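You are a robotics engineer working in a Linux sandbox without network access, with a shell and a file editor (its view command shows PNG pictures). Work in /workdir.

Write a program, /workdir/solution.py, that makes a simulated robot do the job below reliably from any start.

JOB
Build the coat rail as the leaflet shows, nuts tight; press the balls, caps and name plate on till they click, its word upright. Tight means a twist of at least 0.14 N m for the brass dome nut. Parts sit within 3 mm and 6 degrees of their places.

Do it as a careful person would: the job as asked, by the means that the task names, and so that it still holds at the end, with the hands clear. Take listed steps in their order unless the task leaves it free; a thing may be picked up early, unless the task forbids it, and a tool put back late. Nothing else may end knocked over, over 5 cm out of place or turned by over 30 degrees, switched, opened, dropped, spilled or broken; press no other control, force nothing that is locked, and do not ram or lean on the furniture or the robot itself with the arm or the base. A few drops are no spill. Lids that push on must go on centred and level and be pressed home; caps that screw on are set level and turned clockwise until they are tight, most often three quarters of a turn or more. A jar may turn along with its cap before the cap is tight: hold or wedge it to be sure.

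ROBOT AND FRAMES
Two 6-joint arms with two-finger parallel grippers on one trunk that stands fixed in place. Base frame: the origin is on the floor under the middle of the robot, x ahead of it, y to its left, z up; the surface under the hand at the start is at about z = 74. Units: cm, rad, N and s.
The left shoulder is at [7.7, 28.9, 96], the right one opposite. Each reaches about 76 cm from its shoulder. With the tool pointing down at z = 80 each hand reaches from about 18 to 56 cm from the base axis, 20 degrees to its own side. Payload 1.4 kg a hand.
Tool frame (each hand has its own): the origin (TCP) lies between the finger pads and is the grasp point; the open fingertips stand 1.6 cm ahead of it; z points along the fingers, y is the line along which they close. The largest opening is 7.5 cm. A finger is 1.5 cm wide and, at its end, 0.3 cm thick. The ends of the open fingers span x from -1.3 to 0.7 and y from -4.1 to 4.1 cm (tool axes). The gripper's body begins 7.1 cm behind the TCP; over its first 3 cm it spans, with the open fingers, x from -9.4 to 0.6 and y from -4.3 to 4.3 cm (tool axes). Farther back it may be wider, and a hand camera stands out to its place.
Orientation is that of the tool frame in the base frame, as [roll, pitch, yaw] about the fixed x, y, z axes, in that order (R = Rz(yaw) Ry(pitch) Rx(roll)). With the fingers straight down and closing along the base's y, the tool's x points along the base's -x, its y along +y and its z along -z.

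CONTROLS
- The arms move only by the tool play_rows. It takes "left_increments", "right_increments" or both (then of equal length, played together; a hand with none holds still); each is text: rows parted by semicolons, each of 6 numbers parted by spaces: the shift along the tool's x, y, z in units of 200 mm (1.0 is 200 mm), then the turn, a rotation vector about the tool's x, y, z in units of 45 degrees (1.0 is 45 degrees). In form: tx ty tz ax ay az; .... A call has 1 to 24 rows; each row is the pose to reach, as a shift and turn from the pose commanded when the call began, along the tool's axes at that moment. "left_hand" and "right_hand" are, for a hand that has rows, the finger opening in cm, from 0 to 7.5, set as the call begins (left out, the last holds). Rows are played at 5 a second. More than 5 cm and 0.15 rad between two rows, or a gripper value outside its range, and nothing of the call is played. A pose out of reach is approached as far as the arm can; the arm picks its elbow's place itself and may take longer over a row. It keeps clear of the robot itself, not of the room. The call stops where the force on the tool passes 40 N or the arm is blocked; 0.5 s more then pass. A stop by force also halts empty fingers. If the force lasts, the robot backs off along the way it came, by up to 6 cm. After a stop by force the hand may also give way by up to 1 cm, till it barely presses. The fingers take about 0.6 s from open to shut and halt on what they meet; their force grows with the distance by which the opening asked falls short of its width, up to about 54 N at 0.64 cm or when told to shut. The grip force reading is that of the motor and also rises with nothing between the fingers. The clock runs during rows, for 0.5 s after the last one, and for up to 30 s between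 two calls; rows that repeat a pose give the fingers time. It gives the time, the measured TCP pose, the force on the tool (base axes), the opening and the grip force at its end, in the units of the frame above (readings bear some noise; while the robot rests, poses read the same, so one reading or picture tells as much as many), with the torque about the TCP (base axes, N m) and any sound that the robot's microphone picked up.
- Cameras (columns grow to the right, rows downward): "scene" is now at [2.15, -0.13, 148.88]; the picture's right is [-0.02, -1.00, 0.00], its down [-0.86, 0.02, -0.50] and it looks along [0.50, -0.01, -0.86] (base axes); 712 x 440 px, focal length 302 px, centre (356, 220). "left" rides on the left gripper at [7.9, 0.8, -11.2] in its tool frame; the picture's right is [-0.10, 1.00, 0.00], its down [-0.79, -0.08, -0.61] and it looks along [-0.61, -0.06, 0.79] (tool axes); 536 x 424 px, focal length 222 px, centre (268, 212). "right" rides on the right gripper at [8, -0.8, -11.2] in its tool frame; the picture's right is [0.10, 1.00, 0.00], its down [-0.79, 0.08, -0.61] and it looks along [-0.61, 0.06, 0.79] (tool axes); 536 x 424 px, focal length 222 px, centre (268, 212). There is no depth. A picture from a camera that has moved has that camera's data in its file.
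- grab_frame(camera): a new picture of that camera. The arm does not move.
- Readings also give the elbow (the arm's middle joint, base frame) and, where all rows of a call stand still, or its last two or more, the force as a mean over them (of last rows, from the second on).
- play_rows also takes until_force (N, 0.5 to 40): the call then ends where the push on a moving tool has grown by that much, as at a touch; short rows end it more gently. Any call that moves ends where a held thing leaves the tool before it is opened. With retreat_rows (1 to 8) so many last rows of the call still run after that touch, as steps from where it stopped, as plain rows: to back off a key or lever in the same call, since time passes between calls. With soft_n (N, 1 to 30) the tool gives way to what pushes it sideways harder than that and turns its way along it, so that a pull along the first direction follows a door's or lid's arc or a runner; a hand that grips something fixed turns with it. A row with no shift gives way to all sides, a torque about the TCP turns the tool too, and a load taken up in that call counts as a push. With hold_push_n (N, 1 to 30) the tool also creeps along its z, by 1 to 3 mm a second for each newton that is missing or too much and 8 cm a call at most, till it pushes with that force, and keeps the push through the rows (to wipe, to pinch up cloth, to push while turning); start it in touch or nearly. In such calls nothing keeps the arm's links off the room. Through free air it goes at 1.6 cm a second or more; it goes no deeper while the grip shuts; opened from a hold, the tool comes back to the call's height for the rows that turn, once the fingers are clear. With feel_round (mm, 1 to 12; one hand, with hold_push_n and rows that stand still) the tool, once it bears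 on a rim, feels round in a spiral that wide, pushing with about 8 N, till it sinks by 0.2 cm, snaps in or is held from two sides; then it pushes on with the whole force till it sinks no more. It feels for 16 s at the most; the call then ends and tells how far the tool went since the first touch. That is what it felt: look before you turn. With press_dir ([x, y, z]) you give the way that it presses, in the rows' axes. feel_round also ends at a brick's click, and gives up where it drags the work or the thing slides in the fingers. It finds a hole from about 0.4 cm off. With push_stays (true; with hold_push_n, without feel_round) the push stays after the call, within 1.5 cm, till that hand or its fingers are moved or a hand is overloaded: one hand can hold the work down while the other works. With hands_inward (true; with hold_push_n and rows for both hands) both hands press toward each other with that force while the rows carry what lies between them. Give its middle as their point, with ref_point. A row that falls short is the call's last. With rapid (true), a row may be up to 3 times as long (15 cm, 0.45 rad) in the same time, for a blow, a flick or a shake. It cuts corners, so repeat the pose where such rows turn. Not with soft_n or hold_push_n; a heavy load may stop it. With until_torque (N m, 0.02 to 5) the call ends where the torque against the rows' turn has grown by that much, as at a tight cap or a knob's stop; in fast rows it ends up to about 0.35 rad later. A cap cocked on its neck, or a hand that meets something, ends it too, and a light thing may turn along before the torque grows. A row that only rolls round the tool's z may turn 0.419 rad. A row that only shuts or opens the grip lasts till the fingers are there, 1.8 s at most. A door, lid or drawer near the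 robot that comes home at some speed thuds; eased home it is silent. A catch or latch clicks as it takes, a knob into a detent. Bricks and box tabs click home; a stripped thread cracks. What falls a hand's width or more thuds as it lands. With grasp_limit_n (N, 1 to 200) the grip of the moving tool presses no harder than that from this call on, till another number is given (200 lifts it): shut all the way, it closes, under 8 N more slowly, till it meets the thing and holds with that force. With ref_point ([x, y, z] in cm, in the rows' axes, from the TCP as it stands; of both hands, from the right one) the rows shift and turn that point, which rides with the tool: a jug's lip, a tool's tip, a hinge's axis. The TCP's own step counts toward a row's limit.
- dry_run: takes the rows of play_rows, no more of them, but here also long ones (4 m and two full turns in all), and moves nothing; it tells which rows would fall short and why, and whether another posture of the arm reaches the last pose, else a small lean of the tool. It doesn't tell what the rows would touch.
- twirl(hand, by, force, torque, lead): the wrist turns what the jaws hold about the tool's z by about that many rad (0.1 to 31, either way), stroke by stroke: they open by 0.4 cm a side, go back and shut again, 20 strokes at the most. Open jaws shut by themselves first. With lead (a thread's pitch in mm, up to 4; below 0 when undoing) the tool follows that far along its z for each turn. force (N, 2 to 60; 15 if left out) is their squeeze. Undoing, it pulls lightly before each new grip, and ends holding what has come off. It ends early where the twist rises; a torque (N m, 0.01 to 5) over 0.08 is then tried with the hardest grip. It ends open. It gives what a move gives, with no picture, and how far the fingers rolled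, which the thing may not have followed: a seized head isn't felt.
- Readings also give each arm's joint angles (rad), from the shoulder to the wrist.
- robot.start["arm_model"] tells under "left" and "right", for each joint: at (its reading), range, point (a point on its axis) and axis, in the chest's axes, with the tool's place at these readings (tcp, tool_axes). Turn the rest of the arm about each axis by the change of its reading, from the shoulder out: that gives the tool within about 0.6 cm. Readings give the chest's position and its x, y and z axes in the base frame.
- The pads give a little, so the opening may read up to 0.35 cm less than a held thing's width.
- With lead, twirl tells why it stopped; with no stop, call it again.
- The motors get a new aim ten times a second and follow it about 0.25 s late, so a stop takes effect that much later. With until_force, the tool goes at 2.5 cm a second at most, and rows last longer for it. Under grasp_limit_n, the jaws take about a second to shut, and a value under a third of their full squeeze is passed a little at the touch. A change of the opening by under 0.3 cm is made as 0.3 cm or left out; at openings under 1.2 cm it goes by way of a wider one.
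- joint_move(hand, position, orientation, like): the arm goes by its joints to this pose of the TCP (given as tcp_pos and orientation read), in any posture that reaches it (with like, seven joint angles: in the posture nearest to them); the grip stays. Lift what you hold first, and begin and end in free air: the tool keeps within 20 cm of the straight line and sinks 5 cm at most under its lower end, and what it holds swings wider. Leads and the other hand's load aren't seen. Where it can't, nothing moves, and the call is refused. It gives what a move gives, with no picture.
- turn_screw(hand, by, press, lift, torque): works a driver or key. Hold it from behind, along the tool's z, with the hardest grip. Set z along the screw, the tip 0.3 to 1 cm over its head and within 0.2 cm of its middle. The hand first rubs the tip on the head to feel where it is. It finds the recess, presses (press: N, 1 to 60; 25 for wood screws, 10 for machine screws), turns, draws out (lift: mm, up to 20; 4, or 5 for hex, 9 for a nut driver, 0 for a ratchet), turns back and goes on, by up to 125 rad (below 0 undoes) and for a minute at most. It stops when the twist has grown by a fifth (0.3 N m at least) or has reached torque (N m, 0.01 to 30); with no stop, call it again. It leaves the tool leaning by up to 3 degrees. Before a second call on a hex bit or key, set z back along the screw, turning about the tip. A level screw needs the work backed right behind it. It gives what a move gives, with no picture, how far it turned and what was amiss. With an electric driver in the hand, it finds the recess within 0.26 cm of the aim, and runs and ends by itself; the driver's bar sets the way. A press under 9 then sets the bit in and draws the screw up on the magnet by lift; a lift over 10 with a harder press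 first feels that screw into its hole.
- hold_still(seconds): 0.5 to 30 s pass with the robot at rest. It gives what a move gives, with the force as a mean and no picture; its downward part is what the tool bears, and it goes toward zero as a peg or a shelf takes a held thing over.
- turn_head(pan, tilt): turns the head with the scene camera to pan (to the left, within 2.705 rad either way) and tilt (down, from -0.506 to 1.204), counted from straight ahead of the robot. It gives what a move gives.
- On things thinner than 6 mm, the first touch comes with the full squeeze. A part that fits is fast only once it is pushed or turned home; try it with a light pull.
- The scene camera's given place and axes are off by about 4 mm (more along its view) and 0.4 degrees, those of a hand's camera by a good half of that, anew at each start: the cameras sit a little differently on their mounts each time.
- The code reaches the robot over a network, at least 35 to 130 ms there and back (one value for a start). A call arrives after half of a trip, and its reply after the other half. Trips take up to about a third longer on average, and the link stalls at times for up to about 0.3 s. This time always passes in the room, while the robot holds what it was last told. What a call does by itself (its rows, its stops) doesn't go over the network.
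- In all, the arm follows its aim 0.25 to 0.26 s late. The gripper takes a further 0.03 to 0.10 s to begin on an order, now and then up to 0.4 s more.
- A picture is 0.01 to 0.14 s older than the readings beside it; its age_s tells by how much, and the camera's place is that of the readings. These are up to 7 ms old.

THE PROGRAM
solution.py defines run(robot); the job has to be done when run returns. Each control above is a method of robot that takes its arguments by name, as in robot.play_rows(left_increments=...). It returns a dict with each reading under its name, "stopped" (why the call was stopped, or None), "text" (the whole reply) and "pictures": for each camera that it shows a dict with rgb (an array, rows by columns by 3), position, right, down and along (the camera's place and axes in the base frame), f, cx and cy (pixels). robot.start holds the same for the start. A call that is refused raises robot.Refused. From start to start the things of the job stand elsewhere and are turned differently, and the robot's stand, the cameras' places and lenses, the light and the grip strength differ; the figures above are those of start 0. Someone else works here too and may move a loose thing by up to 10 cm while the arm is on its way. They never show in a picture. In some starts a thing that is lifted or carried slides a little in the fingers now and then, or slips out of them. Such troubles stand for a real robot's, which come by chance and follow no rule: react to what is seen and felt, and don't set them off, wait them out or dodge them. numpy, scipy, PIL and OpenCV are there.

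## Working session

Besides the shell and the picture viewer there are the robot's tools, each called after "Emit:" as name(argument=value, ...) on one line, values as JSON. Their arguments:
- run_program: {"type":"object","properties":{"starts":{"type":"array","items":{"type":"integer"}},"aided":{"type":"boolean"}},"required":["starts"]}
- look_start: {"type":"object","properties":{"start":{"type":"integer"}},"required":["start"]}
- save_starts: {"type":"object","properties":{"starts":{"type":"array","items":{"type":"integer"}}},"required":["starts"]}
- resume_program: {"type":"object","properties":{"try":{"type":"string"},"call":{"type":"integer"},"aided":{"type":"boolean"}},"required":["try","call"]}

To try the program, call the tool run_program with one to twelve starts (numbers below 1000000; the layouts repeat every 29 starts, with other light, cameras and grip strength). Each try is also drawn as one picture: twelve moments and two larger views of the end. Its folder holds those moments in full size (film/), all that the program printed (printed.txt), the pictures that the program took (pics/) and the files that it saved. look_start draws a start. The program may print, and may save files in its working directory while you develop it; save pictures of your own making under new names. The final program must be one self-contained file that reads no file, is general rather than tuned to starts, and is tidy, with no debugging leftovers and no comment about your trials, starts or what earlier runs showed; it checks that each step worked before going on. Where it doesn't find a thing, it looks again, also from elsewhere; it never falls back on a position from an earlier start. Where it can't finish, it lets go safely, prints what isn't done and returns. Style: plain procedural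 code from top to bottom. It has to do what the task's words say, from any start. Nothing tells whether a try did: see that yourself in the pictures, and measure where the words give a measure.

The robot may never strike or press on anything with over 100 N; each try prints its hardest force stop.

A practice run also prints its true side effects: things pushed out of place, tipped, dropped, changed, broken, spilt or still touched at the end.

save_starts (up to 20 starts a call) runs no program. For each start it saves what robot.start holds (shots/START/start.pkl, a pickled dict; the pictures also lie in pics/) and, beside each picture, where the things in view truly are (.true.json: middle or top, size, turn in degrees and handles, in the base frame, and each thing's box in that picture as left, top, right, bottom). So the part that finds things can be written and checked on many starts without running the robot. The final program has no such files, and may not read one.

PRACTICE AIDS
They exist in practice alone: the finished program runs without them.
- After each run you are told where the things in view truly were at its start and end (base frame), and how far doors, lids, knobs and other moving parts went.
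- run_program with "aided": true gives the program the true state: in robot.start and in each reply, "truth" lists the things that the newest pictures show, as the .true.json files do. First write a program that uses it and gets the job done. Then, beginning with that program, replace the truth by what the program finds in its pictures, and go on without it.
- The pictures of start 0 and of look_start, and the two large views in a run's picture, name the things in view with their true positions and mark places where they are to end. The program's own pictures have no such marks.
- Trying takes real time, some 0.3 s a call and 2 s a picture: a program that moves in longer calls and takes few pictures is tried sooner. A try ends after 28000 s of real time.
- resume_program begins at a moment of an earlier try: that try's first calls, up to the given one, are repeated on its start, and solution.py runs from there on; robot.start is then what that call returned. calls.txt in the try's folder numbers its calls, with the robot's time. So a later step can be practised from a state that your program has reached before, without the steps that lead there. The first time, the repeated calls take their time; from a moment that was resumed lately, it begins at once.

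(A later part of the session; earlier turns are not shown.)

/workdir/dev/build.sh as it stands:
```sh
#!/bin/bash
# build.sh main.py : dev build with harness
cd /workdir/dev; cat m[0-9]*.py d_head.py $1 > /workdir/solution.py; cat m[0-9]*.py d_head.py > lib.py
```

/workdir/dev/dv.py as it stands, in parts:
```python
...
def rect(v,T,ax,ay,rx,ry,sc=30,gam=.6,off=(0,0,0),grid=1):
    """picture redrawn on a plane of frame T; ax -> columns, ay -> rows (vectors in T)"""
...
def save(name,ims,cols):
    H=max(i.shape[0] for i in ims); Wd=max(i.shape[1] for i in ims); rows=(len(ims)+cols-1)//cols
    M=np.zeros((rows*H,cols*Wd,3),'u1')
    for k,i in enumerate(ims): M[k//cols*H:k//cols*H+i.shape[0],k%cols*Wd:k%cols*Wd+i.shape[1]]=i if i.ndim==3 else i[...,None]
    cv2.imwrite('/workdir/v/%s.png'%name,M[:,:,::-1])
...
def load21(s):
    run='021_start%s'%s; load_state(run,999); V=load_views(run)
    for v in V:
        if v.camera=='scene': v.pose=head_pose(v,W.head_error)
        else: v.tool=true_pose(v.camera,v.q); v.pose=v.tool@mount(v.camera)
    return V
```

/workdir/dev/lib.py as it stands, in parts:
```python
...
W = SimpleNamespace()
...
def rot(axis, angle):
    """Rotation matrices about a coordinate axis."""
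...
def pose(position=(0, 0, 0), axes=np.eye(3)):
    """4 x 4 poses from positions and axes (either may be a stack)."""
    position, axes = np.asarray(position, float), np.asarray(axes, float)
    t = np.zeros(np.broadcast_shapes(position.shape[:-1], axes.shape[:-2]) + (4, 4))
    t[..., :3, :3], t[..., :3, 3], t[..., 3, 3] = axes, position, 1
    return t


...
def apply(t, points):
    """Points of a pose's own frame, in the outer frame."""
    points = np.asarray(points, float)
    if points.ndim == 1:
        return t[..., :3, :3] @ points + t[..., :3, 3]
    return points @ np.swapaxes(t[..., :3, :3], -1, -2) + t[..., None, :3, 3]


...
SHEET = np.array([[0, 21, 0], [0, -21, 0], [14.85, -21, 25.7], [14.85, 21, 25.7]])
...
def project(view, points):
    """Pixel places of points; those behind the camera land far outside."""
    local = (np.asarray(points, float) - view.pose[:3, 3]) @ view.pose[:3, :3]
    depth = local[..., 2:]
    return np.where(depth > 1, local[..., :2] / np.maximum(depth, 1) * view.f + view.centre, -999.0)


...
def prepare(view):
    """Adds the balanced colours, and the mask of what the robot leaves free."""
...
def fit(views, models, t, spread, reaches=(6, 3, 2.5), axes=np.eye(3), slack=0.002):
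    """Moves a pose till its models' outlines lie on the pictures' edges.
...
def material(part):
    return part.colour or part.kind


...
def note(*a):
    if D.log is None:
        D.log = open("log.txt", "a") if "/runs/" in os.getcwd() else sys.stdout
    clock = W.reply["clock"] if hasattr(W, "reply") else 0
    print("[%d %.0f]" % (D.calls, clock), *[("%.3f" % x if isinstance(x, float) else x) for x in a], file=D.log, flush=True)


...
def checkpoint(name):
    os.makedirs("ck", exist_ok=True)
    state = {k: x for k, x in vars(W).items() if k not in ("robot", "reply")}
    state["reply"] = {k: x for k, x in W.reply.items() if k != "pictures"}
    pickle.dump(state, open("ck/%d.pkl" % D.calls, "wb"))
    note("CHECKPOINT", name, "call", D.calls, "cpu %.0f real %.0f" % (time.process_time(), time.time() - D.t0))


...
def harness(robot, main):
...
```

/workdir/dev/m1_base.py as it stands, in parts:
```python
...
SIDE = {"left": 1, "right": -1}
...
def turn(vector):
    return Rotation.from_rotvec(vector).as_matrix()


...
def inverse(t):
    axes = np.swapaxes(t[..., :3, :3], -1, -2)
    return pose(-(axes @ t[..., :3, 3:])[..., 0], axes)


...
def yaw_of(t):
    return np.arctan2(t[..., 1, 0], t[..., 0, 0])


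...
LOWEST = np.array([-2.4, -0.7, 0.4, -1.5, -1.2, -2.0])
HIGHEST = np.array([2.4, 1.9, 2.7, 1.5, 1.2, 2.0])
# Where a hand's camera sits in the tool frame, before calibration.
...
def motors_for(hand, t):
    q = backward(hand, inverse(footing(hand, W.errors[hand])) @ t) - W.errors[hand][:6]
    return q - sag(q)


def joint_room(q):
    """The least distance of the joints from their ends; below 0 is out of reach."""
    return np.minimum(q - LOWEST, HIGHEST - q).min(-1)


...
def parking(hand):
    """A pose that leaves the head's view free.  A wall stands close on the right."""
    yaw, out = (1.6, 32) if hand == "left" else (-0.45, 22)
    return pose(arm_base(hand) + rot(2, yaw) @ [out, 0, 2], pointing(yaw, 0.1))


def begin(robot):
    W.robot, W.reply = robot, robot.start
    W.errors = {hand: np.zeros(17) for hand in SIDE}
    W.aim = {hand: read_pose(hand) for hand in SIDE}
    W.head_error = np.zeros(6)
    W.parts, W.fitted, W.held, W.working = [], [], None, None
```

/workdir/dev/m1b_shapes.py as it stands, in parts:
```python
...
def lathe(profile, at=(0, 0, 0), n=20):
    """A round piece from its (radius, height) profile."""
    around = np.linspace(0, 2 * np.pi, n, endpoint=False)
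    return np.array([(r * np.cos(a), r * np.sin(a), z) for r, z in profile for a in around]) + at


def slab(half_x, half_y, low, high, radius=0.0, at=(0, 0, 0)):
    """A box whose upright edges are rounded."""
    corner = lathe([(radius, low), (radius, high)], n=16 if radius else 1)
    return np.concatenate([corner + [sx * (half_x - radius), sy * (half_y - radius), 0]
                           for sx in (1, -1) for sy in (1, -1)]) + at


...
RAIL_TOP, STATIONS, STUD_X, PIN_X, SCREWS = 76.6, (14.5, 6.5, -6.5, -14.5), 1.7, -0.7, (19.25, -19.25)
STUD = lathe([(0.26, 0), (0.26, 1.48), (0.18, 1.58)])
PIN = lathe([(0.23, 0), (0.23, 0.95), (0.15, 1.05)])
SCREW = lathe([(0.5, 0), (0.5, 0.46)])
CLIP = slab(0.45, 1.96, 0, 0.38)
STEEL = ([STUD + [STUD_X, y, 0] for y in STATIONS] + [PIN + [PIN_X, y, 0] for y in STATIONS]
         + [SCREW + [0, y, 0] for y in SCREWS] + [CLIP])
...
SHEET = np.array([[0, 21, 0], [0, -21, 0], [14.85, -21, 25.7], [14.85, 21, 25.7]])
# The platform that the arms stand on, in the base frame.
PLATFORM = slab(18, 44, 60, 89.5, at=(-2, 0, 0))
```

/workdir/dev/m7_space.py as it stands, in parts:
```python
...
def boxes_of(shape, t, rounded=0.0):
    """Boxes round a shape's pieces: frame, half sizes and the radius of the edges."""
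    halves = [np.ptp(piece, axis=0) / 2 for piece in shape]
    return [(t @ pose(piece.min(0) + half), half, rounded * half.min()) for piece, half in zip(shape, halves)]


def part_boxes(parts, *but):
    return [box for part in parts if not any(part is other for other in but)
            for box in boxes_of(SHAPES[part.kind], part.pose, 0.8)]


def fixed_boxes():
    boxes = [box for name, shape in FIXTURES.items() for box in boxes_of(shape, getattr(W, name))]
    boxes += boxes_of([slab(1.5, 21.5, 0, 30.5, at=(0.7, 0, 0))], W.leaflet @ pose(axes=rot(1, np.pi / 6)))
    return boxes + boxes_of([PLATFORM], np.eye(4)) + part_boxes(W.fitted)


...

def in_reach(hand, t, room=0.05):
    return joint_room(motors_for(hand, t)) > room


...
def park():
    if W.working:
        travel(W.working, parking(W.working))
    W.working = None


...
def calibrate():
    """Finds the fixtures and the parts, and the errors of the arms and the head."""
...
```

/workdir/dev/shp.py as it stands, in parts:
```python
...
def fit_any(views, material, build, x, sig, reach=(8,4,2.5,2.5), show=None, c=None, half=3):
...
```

View /workdir/start0/pics/000_scene.png

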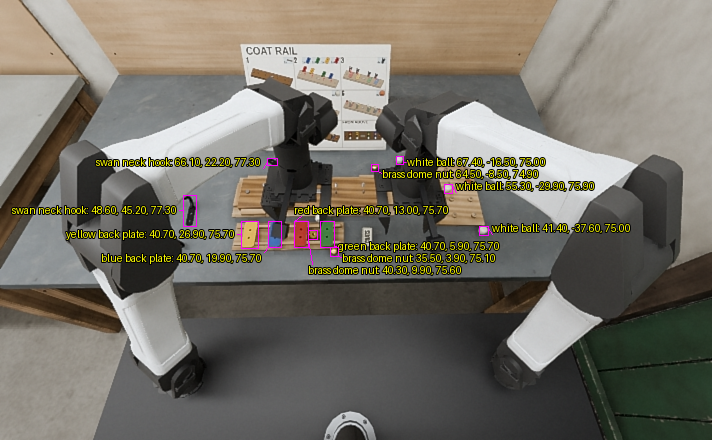

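```bash
cd /workdir/dev; cat x0.py x2.py x3.py x4.py x5.py t8.py; cat ../truths.py; ls ../runs
```

```text
def go(hand, t, opening=None):
    q = motors_for(hand, t)
    if joint_room(q) < 0.02:
        note("unreachable", hand, q); return False
    path = swing(hand, motors(hand), q)
    play(hand, np.r_[path, path[-1:]], opening)
    return True

def snap(hand, tag=""):
    D.tag = tag
    return prepare(grab(hand))

def st(hand, tag=""):
    note(tag, "tool", tool(hand)[:3, 3], "aim", aimed(hand)[:3, 3], "F", force(hand), "T", np.array(W.reply[hand + "_torque"]), "gap", gap(hand), "grip", W.reply[hand + "_grasp_force"])

def tr(name):
    for t in D.truth or []:
        if name in t["name"]:
            note("   truth", t["name"], t["centre"], t["yaw"], t["tilt"], t["foot_top_z"])

def rail_models():
    return [("steel", [STUD + [STUD_X, y, 0] for y in STATIONS] + [PIN + [PIN_X, y, 0] for y in STATIONS] + [SCREW + [0, y, 0] for y in SCREWS])]

def look_pose(point, yaw, pitch, dist=5.0):
    return pose(point, pointing(yaw, pitch)) @ pose([-1.5, 0, -dist])

def xpick(h, kind, P, yaw, pitch, low, opening=4.0, looks=((-0.5, 0.1), (0, 0))):
    """low: height of the lowest finger corner over the part's underside"""
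    vs = []
    for dy, dp in looks:
        go(h, look_pose(apply(P, [0, 0, 1]), yaw + dy, pitch + dp, 7), opening)
        vs.append(snap(h, kind))
    P, q = fit(vs, [(kind, SHAPES[kind])], P, [0.6, 0.6, 0.05, 0.002, 0.002, 0.15 if kind == "name" else 1e-4], (12, 6, 3, 2.5))
    note(kind, P[:3, 3], turn_of(P[:3, :3]), q)
    def G(P):
        return pose(apply(P, [0, 0, low + 1.6 * np.cos(pitch) + 0.7 * np.sin(pitch)]) - rot(2, yaw) @ [1.0 * np.sin(pitch), 0, 0], pointing(yaw, pitch))
    play(h, line(aimed(h), shifted(G(P), [0, 0, 1.5]), 1.5))
    v = snap(h, kind)
    P, q = fit([v], [(kind, SHAPES[kind])], P, [0.2, 0.2, 0.02, 0.002, 0.002, 0.03], (4, 2.5), slack=0)
    note(kind, P[:3, 3], turn_of(P[:3, :3]), q)
    play(h, line(aimed(h), G(P), 0.7))
    settle(h, G(P), tries=3)
    st(h, "settled")
    play(h, [aimed(h)] * 3, 0, free=False)
    st(h, "shut")
    held = inverse(tool(h)) @ P
    play(h, line(aimed(h), shifted(G(P), [0, 0, 8]), 2.5))
    v = snap(h, "up")
    t, q = fit([v], [(kind, SHAPES[kind])], v.tool @ held, [0.15, 0.1, 0.03, 0.005, 0.005, 0.02], (6, 3, 2.5), slack=0)
    W.held = inverse(v.tool) @ t
    note("held", held[:3, 3], W.held[:3, 3], turn_of(inverse(held)[:3, :3] @ W.held[:3, :3]), q)
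    return yaw_of(P) - yaw

def xput(h, P, opening=4.0):
    goal = P @ inverse(W.held)
    go(h, shifted(goal, [0, 0, 6]))
    play(h, line(aimed(h), shifted(goal, [0, 0, 0.05]), 1.0))
    play(h, [aimed(h)] * 2, opening)
    play(h, line(aimed(h), shifted(goal, [0, 0, 8]), 2.5))

def about(t, centre, angle):
    return pose(centre, rot(2, angle)) @ shifted(t, -centre)

def swing(hand, q0, q1, step=4.0):
    """True poses along a straight way in the joints, no lower than its ends."""
    fine = true_pose(hand, np.linspace(q0, q1, 40))
    shift, spin = steps_between(fine)
    n = int(39 * max(shift.max() / step, spin.max() / 0.135)) + 1
    path = true_pose(hand, np.linspace(q0, q1, n + 1))
    path[:, 2, 3] = np.maximum(path[:, 2, 3], min(path[0, 2, 3], path[-1, 2, 3]))
    return path[1:]



def look_pose(point, yaw, pitch, dist=5.0):
    return pose(point, pointing(yaw, pitch)) @ pose([-1.5, 0, -dist])

def main(robot):
    restore(robot, "013_start0", 104)
    h = "left"
    P = pose([37.39, 50.36, 74], rot(2, np.radians(84)))
    go(h, shifted(tool(h), [0, 0, 6]))
    vs = []
    for dy, pitch in ((-0.9, 0.5), (-0.4, 0.1), (0, 0.4)):
        go(h, look_pose(apply(P, [-2, 0, 3]), yaw_of(P) + dy, pitch, 9), 4.0)
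        vs.append(snap(h, "hook"))
    P, q = fit(vs, [("hook", SHAPES["hook"])], P, [0.6, 0.6, 0.2, 0.005, 0.005, 0.15], (12, 6, 3, 2.5))
    note("hook", P[:3, 3], turn_of(P[:3, :3]), q)
    G = pose([-2.4, 0, 1.85], pointing(0, 0.4))
    go(h, shifted(P @ G, [0, 0, 8]))
    play(h, line(aimed(h), shifted(P @ G, [0, 0, 1.5]), 1.5))
    v = snap(h, "hook")
    P, q = fit([v], [("hook", SHAPES["hook"])], P, [0.2, 0.2, 0.02, 0.002, 0.002, 0.03], (4, 2.5), slack=0)
    note("hook", P[:3, 3], turn_of(P[:3, :3]), q)
    play(h, line(aimed(h), P @ G, 0.7))
    settle(h, P @ G, tries=3)
    st(h, "settled")
    for z in (0.1,0.2,0.3,0.4):
        play(h, [shifted(P @ G, [0,0,-z])], free=False); st(h, "probe")
    play(h, [shifted(tool(h), [0,0,-0.05])], free=False); st(h, "back")
    play(h, [aimed(h)] * 3, 0, free=False)
    st(h, "shut")
    held = inverse(tool(h)) @ P
    snap(h, "shut")
    play(h, line(aimed(h), shifted(P @ G, [0, 0, 10]), 2.5))
    st(h, "up")
    v = snap(h, "up")
    t, q = fit([v], [("hook", SHAPES["hook"])], v.tool @ held, [0.3, 0.1, 0.2, 0.03, 0.05, 0.02], (6, 3, 2.5), slack=0)
    W.held = inverse(v.tool) @ t
    note("held", held[:3, 3], W.held[:3, 3], turn_of(inverse(held)[:3, :3] @ W.held[:3, :3]), q)
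    goal = W.rail @ pose([STUD_X, 14.5, 0.4]) @ inverse(W.held)
    go(h, shifted(goal, [0, 0, 5]))
    play(h, line(aimed(h), shifted(goal, [0, 0, 1.7]), 0.7))
    settle(h, shifted(goal, [0, 0, 1.7]))
    st(h, "hover")
    v = snap(h, "hover"); tr("hook") if 0 else 0
    W.goal = goal
    checkpoint("hover")
    for z in np.arange(1.25, -0.3, -0.25):
        play(h, [shifted(goal, [0, 0, z])], free=False)
        st(h, "z %.2f" % z)
    snap(h, "in"); tr("hook") if 0 else 0
    play(h, [aimed(h)] * 3, 3.5, free=False)
    play(h, line(aimed(h), shifted(goal, [0, 0, 8]), 1.5))
    snap(h, "after"); tr("hook") if 0 else 0
    checkpoint("hook")

def run(robot):
    harness(robot, main)

def about(t, centre, angle):
    return pose(centre, rot(2, angle)) @ shifted(t, -centre)

def main(robot):
    restore(robot, "015_start0", 142)
    h = "left"
    snap(h, "first"); tr("hook")
    go(h, shifted(tool(h), [-8, 0, 3]))
    rel = xpick(h, "nut", pose([37.3, -23.3, 74]), -1.04, 0.75, 0.15, looks=((-0.2, 0.1), (0, 0)))
    xput(h, pose([42, 36, 74], rot(2, rel + 0.0)))
    rel = xpick(h, "nut", pose([42, 36, 74]), 0.0, 0.3, 0.25)
    W.rel = rel
    goal = W.rail @ pose([STUD_X, 14.5, 0.83], rot(2, rel + 0.7)) @ inverse(W.held)
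    go(h, shifted(tool(h), [0, 0, 4]))
    go(h, shifted(goal, [0, 0, 8]))
    play(h, line(aimed(h), shifted(goal, [0, 0, 1.2]), 1.5))
    settle(h, shifted(goal, [0, 0, 1.2]))
    st(h, "hover")
    v = snap(h, "hover")
    W.goal = goal
    checkpoint("hover")
    for z in np.arange(0.8, -0.3, -0.2):
        play(h, [shifted(goal, [0, 0, z])], free=False)
        st(h, "z %.2f" % z)
        if force(h)[2] > 5:
            break
    snap(h, "in"); tr("nut")
    checkpoint("on")
    c = apply(W.rail, [STUD_X, 14.5, 0])
    for k in range(8):
        t0 = aimed(h)
        for part in range(3):
            play(h, [about(t0, c, -a) for a in np.arange(1, 5) * 0.12 + part * 0.48], free=False)
            st(h, "stroke %d" % k)
        snap(h, "s%d" % k); note([(t["centre"], t["yaw"], t["tilt"]) for t in D.truth if "nut" in t["name"] and t["centre"][2] > 77])
        z = tool(h)[2, 3]
        t0 = shifted(t0, [0, 0, z - t0[2, 3]])
        play(h, [about(t0, c, -1.44)] * 2, 3.2)
        play(h, [about(t0, c, -a) for a in np.linspace(1.44, 0, 11)[1:]] + [t0])
        play(h, [t0] * 2, 0, free=False)
        play(h, [shifted(t0, [0, 0, -0.25])], free=False)
        st(h, "again")

def run(robot):
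    harness(robot, main)

def main(robot):
    restore(robot, "017_start0", 180)
    h = "left"
    c = apply(W.rail, [STUD_X, 14.5, 0])
    t0 = aimed(h)
    play(h, [about(t0, c, -a) for a in np.linspace(0, 1.5, 12)[1:]], free=False)
    st(h, "first")
    t0 = shifted(t0, [0, 0, tool(h)[2, 3] - t0[2, 3]])
    t0 = about(t0, c, 0.15)
    span = 1.7
    for k in range(40):
        play(h, [aimed(h)] * 1 + [about(t0, c, -a) for a in np.linspace(span, 0, 6)[1:]], 3.2, rapid=True, free=False)
        ok = play(h, [t0] * 3 + [about(t0, c, -a) for a in np.linspace(0, span, 8)[1:]], 0, rapid=True, free=False, until_torque=0.14)
        st(h, "stroke %d" % k)
        if k % 3 == 0 or not ok:
            snap(h, "s%d" % k); note([(t["centre"], t["yaw"], t["tilt"]) for t in D.truth if "nut" in t["name"] and t["centre"][2] > 77], wrap(yaw_of(tool(h)) - yaw_of(t0)))
        t0 = shifted(t0, [0, 0, -0.08 * span / 6.28])
        if not ok and k > 20:
            break
    checkpoint("seated")
    t0 = aimed(h)
    for a in np.arange(1, 8) * 0.05:
        play(h, [about(t0, c, -a)], free=False)
        st(h, "tighten %.2f %.3f" % (a, wrap(yaw_of(tool(h)) - yaw_of(t0))))

def run(robot):
    harness(robot, main)

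def press(h, goal, deepest, name, limit=36):
    play(h, line(aimed(h), shifted(goal, [0, 0, 1.4]), 1.5))
    settle(h, shifted(goal, [0, 0, 1.4]))
    snap(h, "hover"); note("goal", goal[:3, 3])
    for z in np.arange(1.0, deepest, -0.3):
        ok = play(h, [shifted(goal, [0, 0, z])], free=False)
        st(h, "z %.2f" % z)
        if force(h)[2] > limit or "click" in W.reply["text"] or not ok:
            break
    snap(h, "in")
    play(h, [tool(h)], free=False)
    play(h, [aimed(h)] * 2, gap(h) + 1.5, free=False)
    play(h, line(aimed(h), shifted(goal, [0, 0, 6]), 2))
    snap(h, "after"); note([(t["centre"], t["yaw"], t["tilt"]) for t in D.truth if name in t["name"]])

def main(robot):
    restore(robot, "018_start0", 240)
    h = "left"
    c = apply(W.rail, [STUD_X, 14.5, 0])
    play(h, [aimed(h)], 3.2, free=False)
    play(h, [about(aimed(h), c, 1.4)], free=False)
    play(h, [aimed(h)] * 3, 0, free=False)
    t0 = aimed(h)
    for a in np.arange(1, 15) * 0.1:
        play(h, [about(t0, c, -a)], free=False)
        st(h, "tighten %.2f %.3f" % (a, wrap(yaw_of(tool(h)) - yaw_of(t0))))
        if round(a * 10) % 3 == 0:
            snap(h, "t"); note([(t["centre"], t["yaw"], t["tilt"]) for t in D.truth if "nut" in t["name"] and t["centre"][2] > 77])
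    play(h, [aimed(h)], 3.2, free=False)
    go(h, shifted(tool(h), [0, 0, 9])); go(h, parking(h))
    h = "right"
    rel = xpick(h, "cap", pose([56.2, -35.56, 75.6]), -0.1, 0.35, 0.15)
    goal = W.rail @ pose([0, -19.25, 0], rot(2, rel + 0.4)) @ inverse(W.held)
    go(h, shifted(goal, [0, 0, 5]))
    press(h, goal, -3, "cap")
    P = pose([39.3, -4.68, 74], rot(2, np.radians(84)))
    rel = xpick(h, "name", P, np.radians(84), 0.2, 0.2, 7.2)
    go(h, shifted(tool(h), [0, 0, 1]))
    xput(h, pose([39.3, -12, 74], rot(2, rel + 0.0)), 7.2)
    rel = xpick(h, "name", pose([39.3, -12, 74], rot(2, rel + 0.0)), 0, 0.75, 0.15, 7.2, looks=((0.3, 0), (0, 0)))
    goal = W.rail @ inverse(W.held)
    go(h, shifted(goal, [0, 0, 5]))
    press(h, goal, -3, "name")
    rel = xpick(h, "ball", pose([40.9, -37.3, 74]), -0.2, 0.3, 0.3)
    xput(h, pose([38, -10, 74], rot(2, rel + 0.5)))
    go(h, parking(h))
    h = "left"
    P = pose([44.74, 45.66, 74], rot(2, np.pi))
    vs = []
    for yaw, pitch in ((1.0, 0.5), (0.4, 0.1), (-0.3, 0.4)):
        go(h, look_pose(apply(P, [-2, 0, 5]), yaw, pitch, 9), 4.0)
        vs.append(snap(h, "hook"))
    P, q = fit(vs, [("hook", SHAPES["hook"])], P, [0.6, 0.6, 0.2, 0.005, 0.005, 0.15], (12, 6, 3, 2.5))
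    note("hook", P[:3, 3], turn_of(P[:3, :3]), q)
    rel = xpick(h, "ball", pose([38, -10, 74]), -0.9, 0.3, 0.3)
    goal = pose(apply(P, HOOK_TIP), rot(2, rel + 0.3)) @ inverse(W.held)
    go(h, shifted(tool(h), [0, 0, 5]))
    go(h, shifted(goal, [0, 0, 5]))
    press(h, goal, -3, "ball")

def run(robot):
    harness(robot, main)
from dv import *
from shp import overlay
kinds=sys.argv[1].split(','); ims=[]
KEY=dict(plate='yellow')
for s in sys.argv[2].split(','):
    V=load21(s)
    for i,p in enumerate(W.parts):
        if p.kind not in kinds: continue
        vs=[prepare(v) for v in V if v.tag=='part%d'%i]
        if len(vs)<2: continue
        t0=time.time(); t,q=locate(vs,p); c=apply(t,MIDDLE[p.kind])
        T=[a for v in vs for a in v.truth if KEY.get(p.kind,p.kind) in a['name']]
        a=min(T,key=lambda a:np.linalg.norm(np.subtract(a['centre'],c))) if T else dict(centre=c,tilt=-1,yaw=0)
        print(s,i,p.kind,vs[0].camera[0],'d',(c-a['centre']).round(2),'z %.2f'%t[2,3],'tilt %.0f/%d'%(np.degrees(np.arccos(min(t[2,2],1))),a['tilt']),'yaw %.1f/%.0f'%(np.degrees(yaw_of(t)),a['yaw']),q.round(2),np.round(D.info,2),'%.1fs'%(time.time()-t0))
        ims+=[overlay(v,SHAPES[p.kind],t,c,dict(hook=6,plate=5,name=3.6).get(p.kind,1.8),130) for v in (vs*2)[:3]]
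save('a',ims,12)
import json
def things(s):
    out=[]
    for c in ['scene','left','right']:
        for t in json.load(open(f'/workdir/shots/{s}/pics/000_{c}.true.json'))['things']:
            if not any(o['name']==t['name'] and o['centre']==t['centre'] for o in out): out.append(t)
    return out
if __name__=='__main__':
    names=set()
    for s in list(range(32))+[58]:
        T=things(s)
        print('==',s)
        for n in sorted(set(t['name'] for t in T)):
            names.add(n)
            if 'plate' in n and 'back' in n and 'red' not in n: continue
            print('  ',n[-5:],' '.join(f"({t['centre'][0]:.0f},{t['centre'][1]:.0f},{t['centre'][2]:.1f}"+(f" y{t['yaw']:.0f}" if 'hook' in n or 'plate' in n else '')+(f" T{t['tilt']}" if t['tilt'] else '')+")" for t in T if t['name']==n))
    print(names)
002_start1
004_start0
005_start0
005_start29
005_start58
005_start87
006_start0
006_start29
006_start58
006_start87
007_start0
008_start0
008_start10
008_start2
008_start9
009_start0
010_start0
011_start0
012_start0
013_start0
014_start0
015_start0
016_start0
017_start0
018_start0
019_start0
020_start0
021_start0
021_start15
021_start22
021_start24
021_start5
021_start9
022_start0
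```

```bash
cd /workdir; ls v | head -80; ls shots/0 shots/0/pics; cat shots/0/pics/000_scene.true.json | head -60
```

```text
a.png
all_a.png
all_b.png
b.png
col.png
fix.png
hull.png
m0.png
m12.png
m16.png
m4.png
m8.png
med_0.png
med_29.png
med_58.png
med_87.png
o.png
o2.png
p4.png
p4z.png
parts.png
shots/0:
pics
start.pkl

shots/0/pics:
000_left.json
000_left.png
000_left.true.json
000_right.json
000_right.png
000_right.true.json
000_scene.json
000_scene.png
000_scene.true.json
{"time_s": 0.0, "things": [{"name": "red back plate", "centre": [40.7, 13.0, 75.7], "size": [3.4, 7.8, 0.4], "yaw": -90.0, "tilt": 0, "foot_top_z": [75.5, 75.9], "box": [294, 221, 308, 247]}, {"name": "swan neck hook", "centre": [48.6, 45.2, 77.3], "size": [1.8, 8.4, 6.8], "yaw": 95.0, "tilt": 0, "foot_top_z": [73.9, 80.7], "box": [183, 195, 196, 226]}, {"name": "yellow back plate", "centre": [40.7, 26.9, 75.7], "size": [3.4, 7.8, 0.4], "yaw": -90.0, "tilt": 0, "foot_top_z": [75.5, 75.9], "box": [241, 221, 258, 248]}, {"name": "swan neck hook", "centre": [66.1, 22.2, 77.3], "size": [1.8, 8.4, 6.8], "yaw": -37.0, "tilt": 0, "foot_top_z": [73.9, 80.7], "box": [267, 158, 277, 165]}, {"name": "green back plate", "centre": [40.7, 5.9, 75.7], "size": [3.4, 7.8, 0.4], "yaw": -90.0, "tilt": 0, "foot_top_z": [75.5, 75.9], "box": [320, 221, 334, 247]}, {"name": "swan neck hook", "centre": [47.9, 52.4, 77.3], "size": [1.8, 8.4, 6.8], "yaw": 115.0, "tilt": 0, "foot_top_z": [73.9, 80.7]}, {"name": "blue back plate", "centre": [40.7, 19.9, 75.7], "size": [3.4, 7.8, 0.4], "yaw": -90.0, "tilt": 0, "foot_top_z": [75.5, 75.9], "box": [268, 221, 281, 247]}, {"name": "swan neck hook", "centre": [38.1, 47.3, 77.3], "size": [1.8, 8.4, 6.8], "yaw": -8.0, "tilt": 0, "foot_top_z": [73.9, 80.7]}, {"name": "brass dome nut",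 "centre": [35.5, 3.9, 75.1], "size": [2.2, 2.2, 1.7], "yaw": 83.0, "tilt": 20, "foot_top_z": [73.9, 76.4], "box": [330, 247, 338, 256]}, {"name": "white ball", "centre": [55.3, -29.9, 75.9], "size": [2.2, 2.2, 2.0], "yaw": 141.0, "tilt": 0, "foot_top_z": [74.9, 76.9], "box": [444, 184, 452, 193]}, {"name": "brass dome nut", "centre": [38.0, -23.7, 74.9], "size": [2.2, 2.2, 1.7], "yaw": -32.0, "tilt": 0, "foot_top_z": [74.0, 75.7]}, {"name": "white ball", "centre": [41.4, -37.6, 75.0], "size": [2.2, 2.2, 2.0], "yaw": -2.0, "tilt": 0, "foot_top_z": [74.0, 76.0], "box": [479, 226, 488, 235]}, {"name": "brass dome nut", "centre": [64.5, -8.5, 74.9], "size": [2.2, 2.2, 1.7], "yaw": -35.0, "tilt": 0, "foot_top_z": [74.0, 75.7], "box": [371, 164, 378, 171]}, {"name": "white ball", "centre": [45.9, 8.2, 75.1], "size": [2.2, 2.2, 2.0], "yaw": -93.0, "tilt": 90, "foot_top_z": [73.7, 76.4]}, {"name": "brass dome nut", "centre": [40.3, 9.9, 75.6], "size": [2.2, 2.2, 1.7], "yaw": 142.0, "tilt": 147, "foot_top_z": [74.1, 77.0], "box": [308, 230, 317, 239]}, {"name": "white ball", "centre": [67.4, -16.5, 75.0], "size": [2.2, 2.2, 2.0], "yaw": -115.0, "tilt": 0, "foot_top_z": [74.0, 76.0], "box": [396, 156, 403, 164]}]}
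```

```bash
cd /workdir/dev; export OMP_NUM_THREADS=1 OPENBLAS_NUM_THREADS=1; cat shp.py t12.py t11.py; grep -c . ../runs/021_start5/log.txt; grep -v "^\[.*CHECK" ../runs/021_start5/log.txt | cut -c1-220 | head -30; python -c "
from dv import *
V=load21(0)
ims=[]
for v in V[1:33]:
    c=apply(W.leaflet,SHEET.mean(0)); px=project(v,c)
    if 0<px[0]<536 and 0<px[1]<300: print(v.n,px,np.linalg.norm(v.pose[:3,3]-c))
"
```

```text
from dv import *
def fit_any(views, material, build, x, sig, reach=(8,4,2.5,2.5), show=None, c=None, half=3):
    nx=len(x); x=np.r_[x,[getattr(v,'az',0) for v in views]]; x0=x.copy(); x0[nx:]=0; sig=np.r_[sig,[.002]*len(views)]; I=np.eye(4); b0=build; build=lambda x:b0(x[:nx])
    for r in reach:
        base=build(x); cols=[build(x+1e-3*e) for e in np.eye(len(x))[:nx]]
        shape=[np.concatenate([p]+[(cc[i]-p)/1e-3 for cc in cols],1) for i,p in enumerate(base)]
        Js,Ss=[],[]
        for iv,v in enumerate(views):
            v.az=x[nx+iv]; v.tool=true_pose(v.camera,v.q+[v.az,0,0,0,0,0]); v.pose=v.tool@mount(v.camera)
            P,px,n=contour(v,shape,I,1.5); k=sample(v.free,px,0)>0 if len(px) else []
            if not np.any(k): continue
            P,px,n=P[k],px[k],n[k]
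            D3=P[:,3:].reshape(len(P),-1,3)
            D3=np.concatenate([D3,-np.cross(UP,P[:,:3]-arm_base(v.camera))[:,None]*np.eye(len(views))[iv][:,None]],1)
            Js.append(((project(v,P[:,None,:3]+1e-3*D3)-px[:,None])*n[:,None]).sum(-1)/1e-3)
            off,S=edge_scores(v,material,px,n,r); Ss.append(S)
        J,S=np.concatenate(Js),np.concatenate(Ss); d=np.zeros(len(x))
        for s in np.geomspace(r/2,max(r/6,.7),12):
            w=S*np.exp(-.5*((off-(J@d)[:,None])/s)**2); tot=w.sum(1); m=(w@off)/(tot+1e-6); cw=tot/(2.5*s)/.5**2
            d=np.linalg.solve((J.T*cw)@J+np.diag(sig**-2),(J.T*cw)@m+(x0-x)/sig**2)
        x=x+d
    q=np.mean([np.interp(a,off,s) for a,s in zip(J@d,S)])
    return x[:nx],q
def overlay(v,shape,t,c,half,n=230):
    im=crop(v,c,half,n,.7); P,px,nn=contour(v,shape,t,1.5)
    d=unit(np.array(c)-v.pose[:3,3]); r=unit(np.cross(d,UP)); dn=np.cross(d,r); ray=rays(v,px)
    Q=v.pose[:3,3]+ray*(((c-v.pose[:3,3])@d)/(ray@d))[:,None]-c
    for a,b in zip((Q@r+half)*n/2/half,(Q@dn+half)*n/2/half): cv2.circle(im,(int(round(a)),int(round(b))),0,(0,255,255),2 if n>250 else 1)
    return im
if __name__=='__main__':
    W.errors=pickle.load(open('big0.pkl','rb'))[0]
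    V=load_views('010_start0'); ims=[]
    for v in V: v.tool=true_pose(v.camera,v.q); v.pose=v.tool@mount(v.camera); prepare(v)
    def go(tag,mat,build,x,sig,half,zc=0,first=3):
        vs=[v for v in V if v.tag==tag]; s0=np.array(sig,float); s0[first:]=1e-3
        x,q=fit_any(vs,mat,build,x,s0,(16,10,6,4))
        x,q=fit_any(vs,mat,build,x,sig,(4,3,2.5,2.5,2.5)); print(tag,x.round(2),round(q,2))
        row=[overlay(v,build(x),np.eye(4),x[:3]+[0,0,zc],half) for v in vs][:6]; ims.extend(row+[row[0]*0]*(6-len(row))); return x
    go('ball','ball',lambda x:[lathe([(x[3],-1),(x[4],-.75),(x[5],x[6]),(x[5],x[7]),(x[8],.7),(x[9],1)],x[:3])],[40.8,-37.3,75,.6,.9,1.1,-.4,.4,.9,.4],[1]*3+[.2]*7,1.6)
    go('nut','nut',lambda x:[lathe([(x[3],0),(x[3],x[4]),(x[5],1.4),(x[6],1.7)],x[:3])],[37.5,-23.3,74,1.08,1.0,.85,.4],[1]*3+[.2]*4,1.6,.85)
    go('cap','cap',lambda x:[lathe([(x[3],0),(x[3],x[4]),(x[5],x[6])],x[:3])],[56.8,-35.8,75.4,1.05,.85,.75,1.15],[1]*3+[.2]*4,1.6,.6)
    go('name','name',lambda x:[slab(x[4],x[5],-x[6],0)@rot(2,x[3]).T+x[:3]],[39.2,-4.7,75,0,2.7,1.3,1],[1]*3+[.3]+[.2,.2,.001],3.5,-.4,4)
    save('o',ims,6)
    T=pose([37.7,47.3,74],rot(2,np.radians(-8)))
    save('o2',[rect(v,T,[0,1,0],[0,0,-1],(-5.5,5.5),(-8,2),sc=60,gam=.5) for v in V if v.tag=='hook'][:2],2)
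from dv import *
from shp import fit_any, overlay
ims=[]
def steel(g):
    sx,px,y0,y1,sy,sr,sh,pr,ph,cr,ch,cx,cy,cz=g
    st=(y0,y1,-y1,-y0)
    return [lathe([(sr,0),(sr,sh-.1),(sr-.08,sh)],(sx,y,0)) for y in st]+[lathe([(pr,0),(pr,ph-.1),(pr-.08,ph)],(px,y,0)) for y in st]+[lathe([(cr,0),(cr,ch)],(0,y,0)) for y in (sy,-sy)]+[slab(cx,cy,0,cz)]
g0=[1.7,-.7,14.5,6.5,19.25,.26,1.58,.23,1.05,.5,.46,.45,1.96,.38]; G=[]
for s in (0,5,9,15,22,24):
    V=load21(s)
    for h in SIDE:
        vs=[prepare(v) for v in V if v.tag.startswith('rail') and v.camera==h]
        t,q=fit(vs,[('steel',STEEL)],W.rail,[.6,.6,.3,.004,.01,.02],(14,9,6,3,2.5))
        x,qq=fit_any(vs,'steel',lambda x:[apply(t@pose(x[:3],turn(x[3:6])),p) for p in steel(x[6:])],np.r_[np.zeros(6),g0],[.2,.2,.2,.005,.01,.01]+[.1]*14,(3,2.5,2.5,2.5))
        print(s,h[0],(inverse(W.rail)@t)[:3,3].round(2),(turn_of((inverse(W.rail)@t)[:3,:3])*1e3).round(0),q.round(2),x[6:].round(2)); G.append(x[6:])
        if s in (0,22):
            t=t@pose(x[:3],turn(x[3:6]))
            for v in vs: y=(14.5,6.5,0,-6.5,-14.5)[int(v.tag[4])]; ims.append(overlay(v,steel(x[6:]),t,apply(t,[0,y*1.15 if abs(y)>10 else y,.5]),3.6,250))
print(np.median(G,0).round(3),np.std(G,0).round(3))
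save('a',ims,6)
from dv import *
O=pickle.load(open('../runs/022_start0/dry.pkl','rb'))
bad=np.array(['body' in o[3] for o in O]); T=np.array([o[1] for o in O]); Q=np.array([o[2] for o in O]); print(bad.sum(),sum('short' in o[3] for o in O))
def sc(x,y,t):
    im=np.full((330,440,3),255,'u1'); f=lambda v,n:(30+(v-v.min())/np.ptp(v)*(n-50)).astype(int)
    for a,b,c in zip(f(x,440),330-f(y,330),bad): cv2.circle(im,(a,b),2,(255,0,0) if c else (0,160,0),-1)
    cv2.putText(im,'%s x %.1f..%.1f y %.1f..%.1f'%(t,x.min(),x.max(),y.min(),y.max()),(5,14),0,.45,(0,0,0),1); return im
B=hand_balls(7.5); P=apply(T,B[:,:3]); front=(P[...,0]-B[:,3]); 
cam=apply(T,[8.4,0,-11.6]); wr=apply(T,-HAND); body=apply(T,[-9.4,0,-7])
save('a',[sc(*a) for a in [(cam[:,0],cam[:,2],'cam x,z'),(wr[:,0],wr[:,2],'wrist x,z'),(body[:,0],body[:,2],'body'),(Q[:,2],Q[:,1],'q3,q2'),(Q[:,3],Q[:,4],'q4,q5'),(front.min(1),P[np.arange(len(T)),front.argmin(1),2],'front')]],3)
f=front.min(1); k=0
for o,x,c,w in zip(O,f,cam,wr):
    if 'short' in o[3] and x>12.5 and k<26: k+=1; print(o[0][0],round(x,1),o[2].round(2),c.round(0),w.round(0),o[3][30:130])
print([(t,int((bad&(f>t)).sum()),int((~bad&(f<t)).sum())) for t in (11,12,13,14,15,16)])
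7
[70 89] bundle 330 [(24, np.float64(-0.04)), (28, np.float64(0.0)), (69, np.float64(0.08))] [68 29 18 18 20 44 16 47 44 30 28 34 17 15 14 15 39 29  6 36 28 36 30 30 48 30 44 54 26 47 24 31 27] 0.305 [ 0.006 -0.003  0.002
[70 89] table [60.358 16.5   74.   ] -0.009 rail [43.523 15.04  76.6  ] 0.000
[70 89] parts [('red', [29.0, 16.0], 0.91), ('yellow', [28.0, 30.0], 0.75), ('green', [29.0, 9.0], 0.96), ('blue', [29.0, 23.0], 0.89), ('name', [33.0, -3.0], 0.93), ('hook', [53.0, 25.0], 0.84), ('hook', [62.0, 45.0], 0
[88 130]    >> play_rows {'left_hand': 4.0} ["left hand out of reach, approached as far as the arm can: row 11 (row 11: the arm would meet the robot's body; short by 0.3 cm and 0.14 rad)"]
[88 133] TROUBLE the arm was stopped on its way plate [28.115 30.    75.5  ]
[192 282] END cpu 23 real 344
3 [ 16.487 229.317] 36.47575549754318
5 [243.909 282.594] 40.817726935934175
6 [ 60.557 298.334] 42.91226011579427
10 [465.926 223.243] 37.56203646402204
11 [319.892 279.186] 46.07407823673125
12 [494.515 256.656] 52.596928354835725
13 [483.559 189.153] 43.15614004140646
16 [494.852 161.722] 48.36575167081361
19 [56.289 48.92 ] 48.60900903577115
21 [ 0.742 11.35 ] 43.78095518031463
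22 [132.979 215.409] 47.49337203163197
24 [124.722 248.177] 38.14936344804107
26 [164.762 231.948] 45.387787466809165
27 [297.547 231.758] 47.72968381297496
29 [307.905 253.642] 46.78312397144233
31 [305.51  250.641] 44.00714271048151
32 [491.383 124.652] 43.379644821576534
```

```bash
cd /workdir/dev; export OMP_NUM_THREADS=1 OPENBLAS_NUM_THREADS=1; python -c "
from dv import *
import glob
best=[]
for run in ['021_start0']:
  V=load21(0)
  for v in V[1:]:
    c=apply(W.leaflet,SHEET); px=project(v,c)
    if (px>-30).all() and (px[:,0]<560).all(): best.append((np.linalg.norm(v.pose[:3,3]-c.mean(0)),v))
best.sort(key=lambda a:a[0])
T=W.leaflet@pose(axes=rot(1,np.pi/6))
ims=[rect(V[0],T,[0,-1,0],[0,0,-1],(-21,21),(-30,0),sc=20,gam=1,grid=0)]
print([b[0] for b in best[:3]])
ims+=[rect(b[1],T,[0,-1,0],[0,0,-1],(-21,21),(-30,0),sc=20,gam=1,grid=0) for b in best[:1]]
save('a',ims,2)
"
```

```text
[np.float64(32.26698283416479), np.float64(34.50034916040365), np.float64(36.31389845360303)]
```

View /workdir/v/a.png

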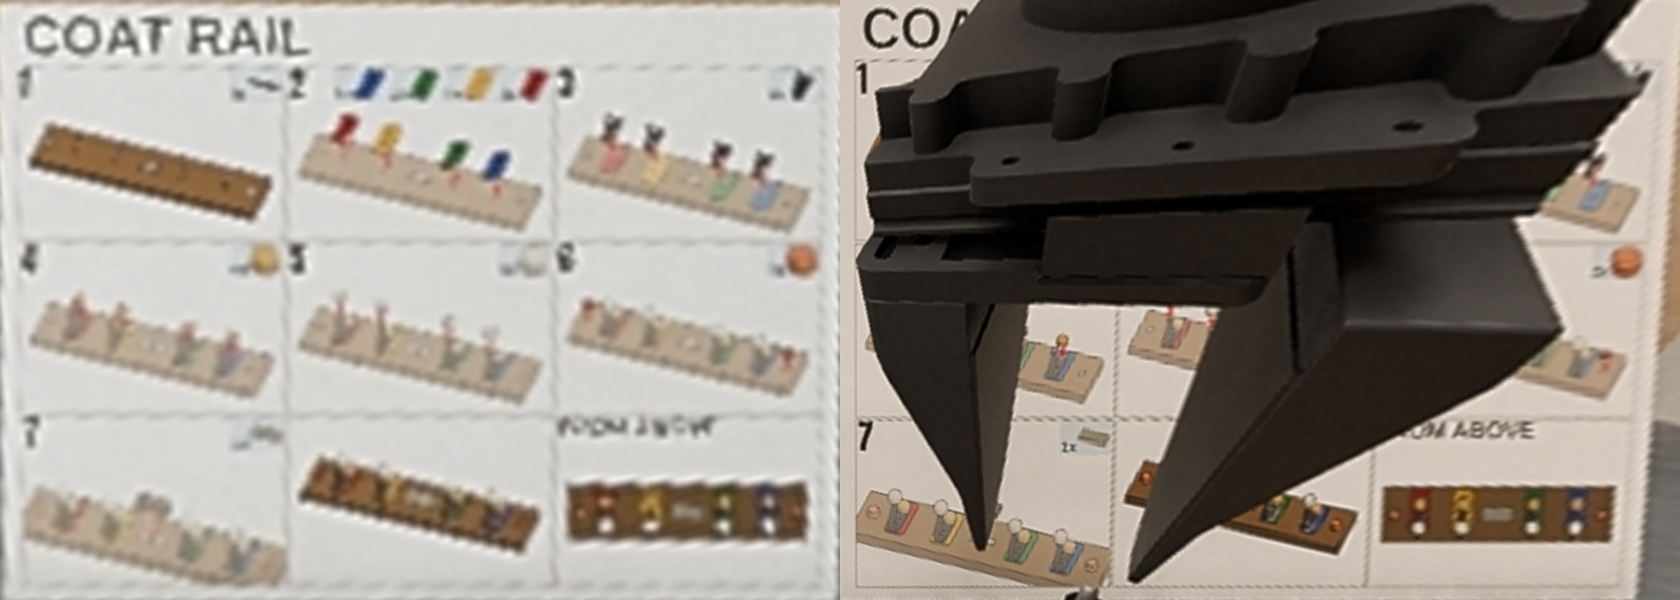

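```bash
cd /workdir/dev; export OMP_NUM_THREADS=1 OPENBLAS_NUM_THREADS=1; python - <<'E'
import re
s=open('m1_base.py').read()
s=s.replace("HIGHEST = np.array([2.4, 1.9, 2.7,","HIGHEST = np.array([2.4, 1.9, 2.5,")
open('m1_base.py','w').write(s)
s=open('m1b_shapes.py').read()
s=s.replace('''# The platform that the arms stand on, in the base frame.
PLATFORM = slab(18, 44, 60, 89.5, at=(-2, 0, 0))''','''# The platform that the arms stand on, and the robot's trunk, in the base frame.
BODY = [slab(18, 44, 60, 89.5, at=(-2, 0, 0)), slab(16, 44, 60, 110, at=(-3, 0, 0))]''')
s=s.replace("STUD = lathe([(0.26, 0), (0.26, 1.48), (0.18, 1.58)])","STUD = lathe([(0.27, 0), (0.27, 1.42), (0.19, 1.52)])")
s=s.replace("PIN = lathe([(0.23, 0), (0.23, 0.95), (0.15, 1.05)])","PIN = lathe([(0.21, 0), (0.21, 0.76), (0.13, 0.86)])")
s=s.replace("SCREW = lathe([(0.5, 0), (0.5, 0.46)])","SCREW = lathe([(0.48, 0), (0.48, 0.34)])")
s=s.replace("CLIP = slab(0.45, 1.96, 0, 0.38)","CLIP = slab(0.55, 1.94, 0, 0.24)")
open('m1b_shapes.py','w').write(s)
s=open('m7_space.py').read()
s=s.replace("boxes_of([PLATFORM], np.eye(4))","boxes_of(BODY, np.eye(4))")
s=s.replace('''def in_reach(hand, t, room=0.05):
    return joint_room(motors_for(hand, t)) > room
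''','''def other(hand):
    return "right" if hand == "left" else "left"


def in_reach(hand, t, room=0.05):
    apart = np.linalg.norm((t - parking(other(hand)))[..., :2, 3], axis=-1)
    return (joint_room(motors_for(hand, t)) > room) & (apart > 20)
''')
s=s.replace("if not any(part is other for other in but)","if not any(part is one for one in but)")
open('m7_space.py','w').write(s)
E
cat > y3.py <<'E'

def main(robot):
    begin(robot)
    calibrate()
    note("table", W.table[:3, 3], yaw_of(W.table), "rail", W.rail[:3, 3], yaw_of(W.rail))
    note("parts", [(material(p), p.pose[:2, 3].round(0).tolist(), round(float(p.score), 2)) for p in W.parts])
    park()
    checkpoint("calibrated")

def run(robot):
    harness(robot, main)
E
./build.sh y3.py; cat > t13.py <<'E'
from dv import *
from shp import fit_any, overlay
def steel(g):
    sx,px,y0,y1,sy,sr,sh,pr,ph,cr,ch,cx,cy,cz=g
    st=(y0,y1,-y1,-y0)
    return [lathe([(sr,0),(sr,sh-.1),(sr-.08,sh)],(sx,y,0)) for y in st]+[lathe([(pr,0),(pr,ph-.1),(pr-.08,ph)],(px,y,0)) for y in st]+[lathe([(cr,0),(cr,ch)],(0,y,0)) for y in (sy,-sy)]+[slab(cx,cy,0,cz)]
g0=[1.7,-.7,14.5,6.5,19.25,.27,1.52,.21,.86,.48,.34,.55,1.94,.24]; G=[]
for s in (0,5,9,15,22,24):
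    V=load21(s)
    for h in SIDE:
        vs=[prepare(v) for v in V if v.tag.startswith('rail') and v.camera==h]
        t,q=fit(vs,[('steel',STEEL)],W.rail,[.6,.6,.3,.004,.001,.02],(14,9,6,3,2.5))
        x,qq=fit_any(vs,'steel',lambda x:[apply(t@pose(x[:3],turn(x[3:6])),p) for p in steel(x[6:])],np.r_[np.zeros(6),g0],[.2,.2,.2,.005,.001,.01]+[.1]*14,(3,2.5,2.5,2.5))
        print(s,h[0],(inverse(W.rail)@t)[:3,3].round(2),q.round(2),x[6:].round(2)); G.append(x[6:])
print(np.median(G,0).round(3),np.std(G,0).round(3))
E
python t13.py
```

```text
0 l [0.14 0.29 0.07] [0.35 0.35 0.41 0.34 0.34 0.42] [ 1.79 -0.64 14.51  6.5  19.24  0.27  1.3   0.19  0.82  0.52  0.17  0.55  1.95  0.14]
0 r [0.18 0.31 0.12] [0.36 0.3  0.27 0.37 0.4  0.35] [ 1.78 -0.58 14.46  6.53 19.26  0.29  1.32  0.24  0.81  0.49  0.32  0.54  1.98  0.18]
5 l [0.13 0.33 0.12] [0.3  0.32 0.55 0.34 0.39 0.47] [ 1.78 -0.6  14.5   6.5  19.32  0.29  1.32  0.2   0.87  0.46  0.21  0.56  1.96  0.16]
5 r [0.18 0.45 0.06] [0.3  0.35 0.28 0.29 0.35 0.28] [ 1.69 -0.74 14.75  6.62 19.49  0.3   1.48  0.26  0.97  0.41  0.42  0.45  1.95  0.3 ]
9 l [0.   0.15 0.05] [0.44 0.32 0.32 0.36 0.4  0.34] [ 1.71 -0.65 14.49  6.48 19.17  0.24  1.28  0.19  0.84  0.51  0.17  0.5   1.93  0.21]
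9 r [-0.01  0.28  0.14] [0.37 0.31 0.39 0.34 0.34 0.28] [ 1.78 -0.6  14.74  6.62 19.48  0.27  1.31  0.24  0.8   0.48  0.31  0.55  1.98  0.13]
15 l [0.05 0.2  0.18] [0.42 0.29 0.35 0.58 0.51 0.36] [ 1.78 -0.59 14.5   6.49 19.25  0.29  1.2   0.21  0.78  0.51  0.22  0.57  1.96  0.11]
15 r [0.1  0.26 0.13] [0.31 0.3  0.28 0.31 0.28 0.31] [ 1.8  -0.58 14.35  6.43 18.96  0.29  1.25  0.24  0.73  0.48  0.2   0.56  1.91  0.08]
22 l [0.09 0.4  0.23] [0.42 0.36 0.37 0.48 0.43 0.37] [ 1.79 -0.62 14.52  6.51 19.25  0.27  1.29  0.19  0.83  0.49  0.25  0.55  1.95  0.16]
22 r [0.08 0.42 0.15] [0.32 0.37 0.33 0.4  0.44 0.3 ] [ 1.69 -0.71 14.51  6.5  19.24  0.29  1.53  0.26  0.99  0.48  0.39  0.48  1.97  0.3 ]
24 l [0.1  0.16 0.21] [0.41 0.34 0.31 0.62 0.51 0.32] [ 1.81 -0.58 14.56  6.52 19.28  0.26  1.27  0.19  0.79  0.53  0.22  0.56  1.98  0.11]
24 r [0.11 0.09 0.13] [0.37 0.31 0.36 0.33 0.3  0.31] [ 1.73 -0.65 14.5   6.5  19.13  0.29  1.4   0.25  0.83  0.47  0.26  0.54  1.93  0.13]
[ 1.78  -0.612 14.504  6.5   19.248  0.287  1.303  0.224  0.825  0.484  0.237  0.548  1.956  0.148] [0.042 0.051 0.106 0.053 0.135 0.016 0.09  0.027 0.07  0.032 0.079 0.035 0.021 0.067]
```

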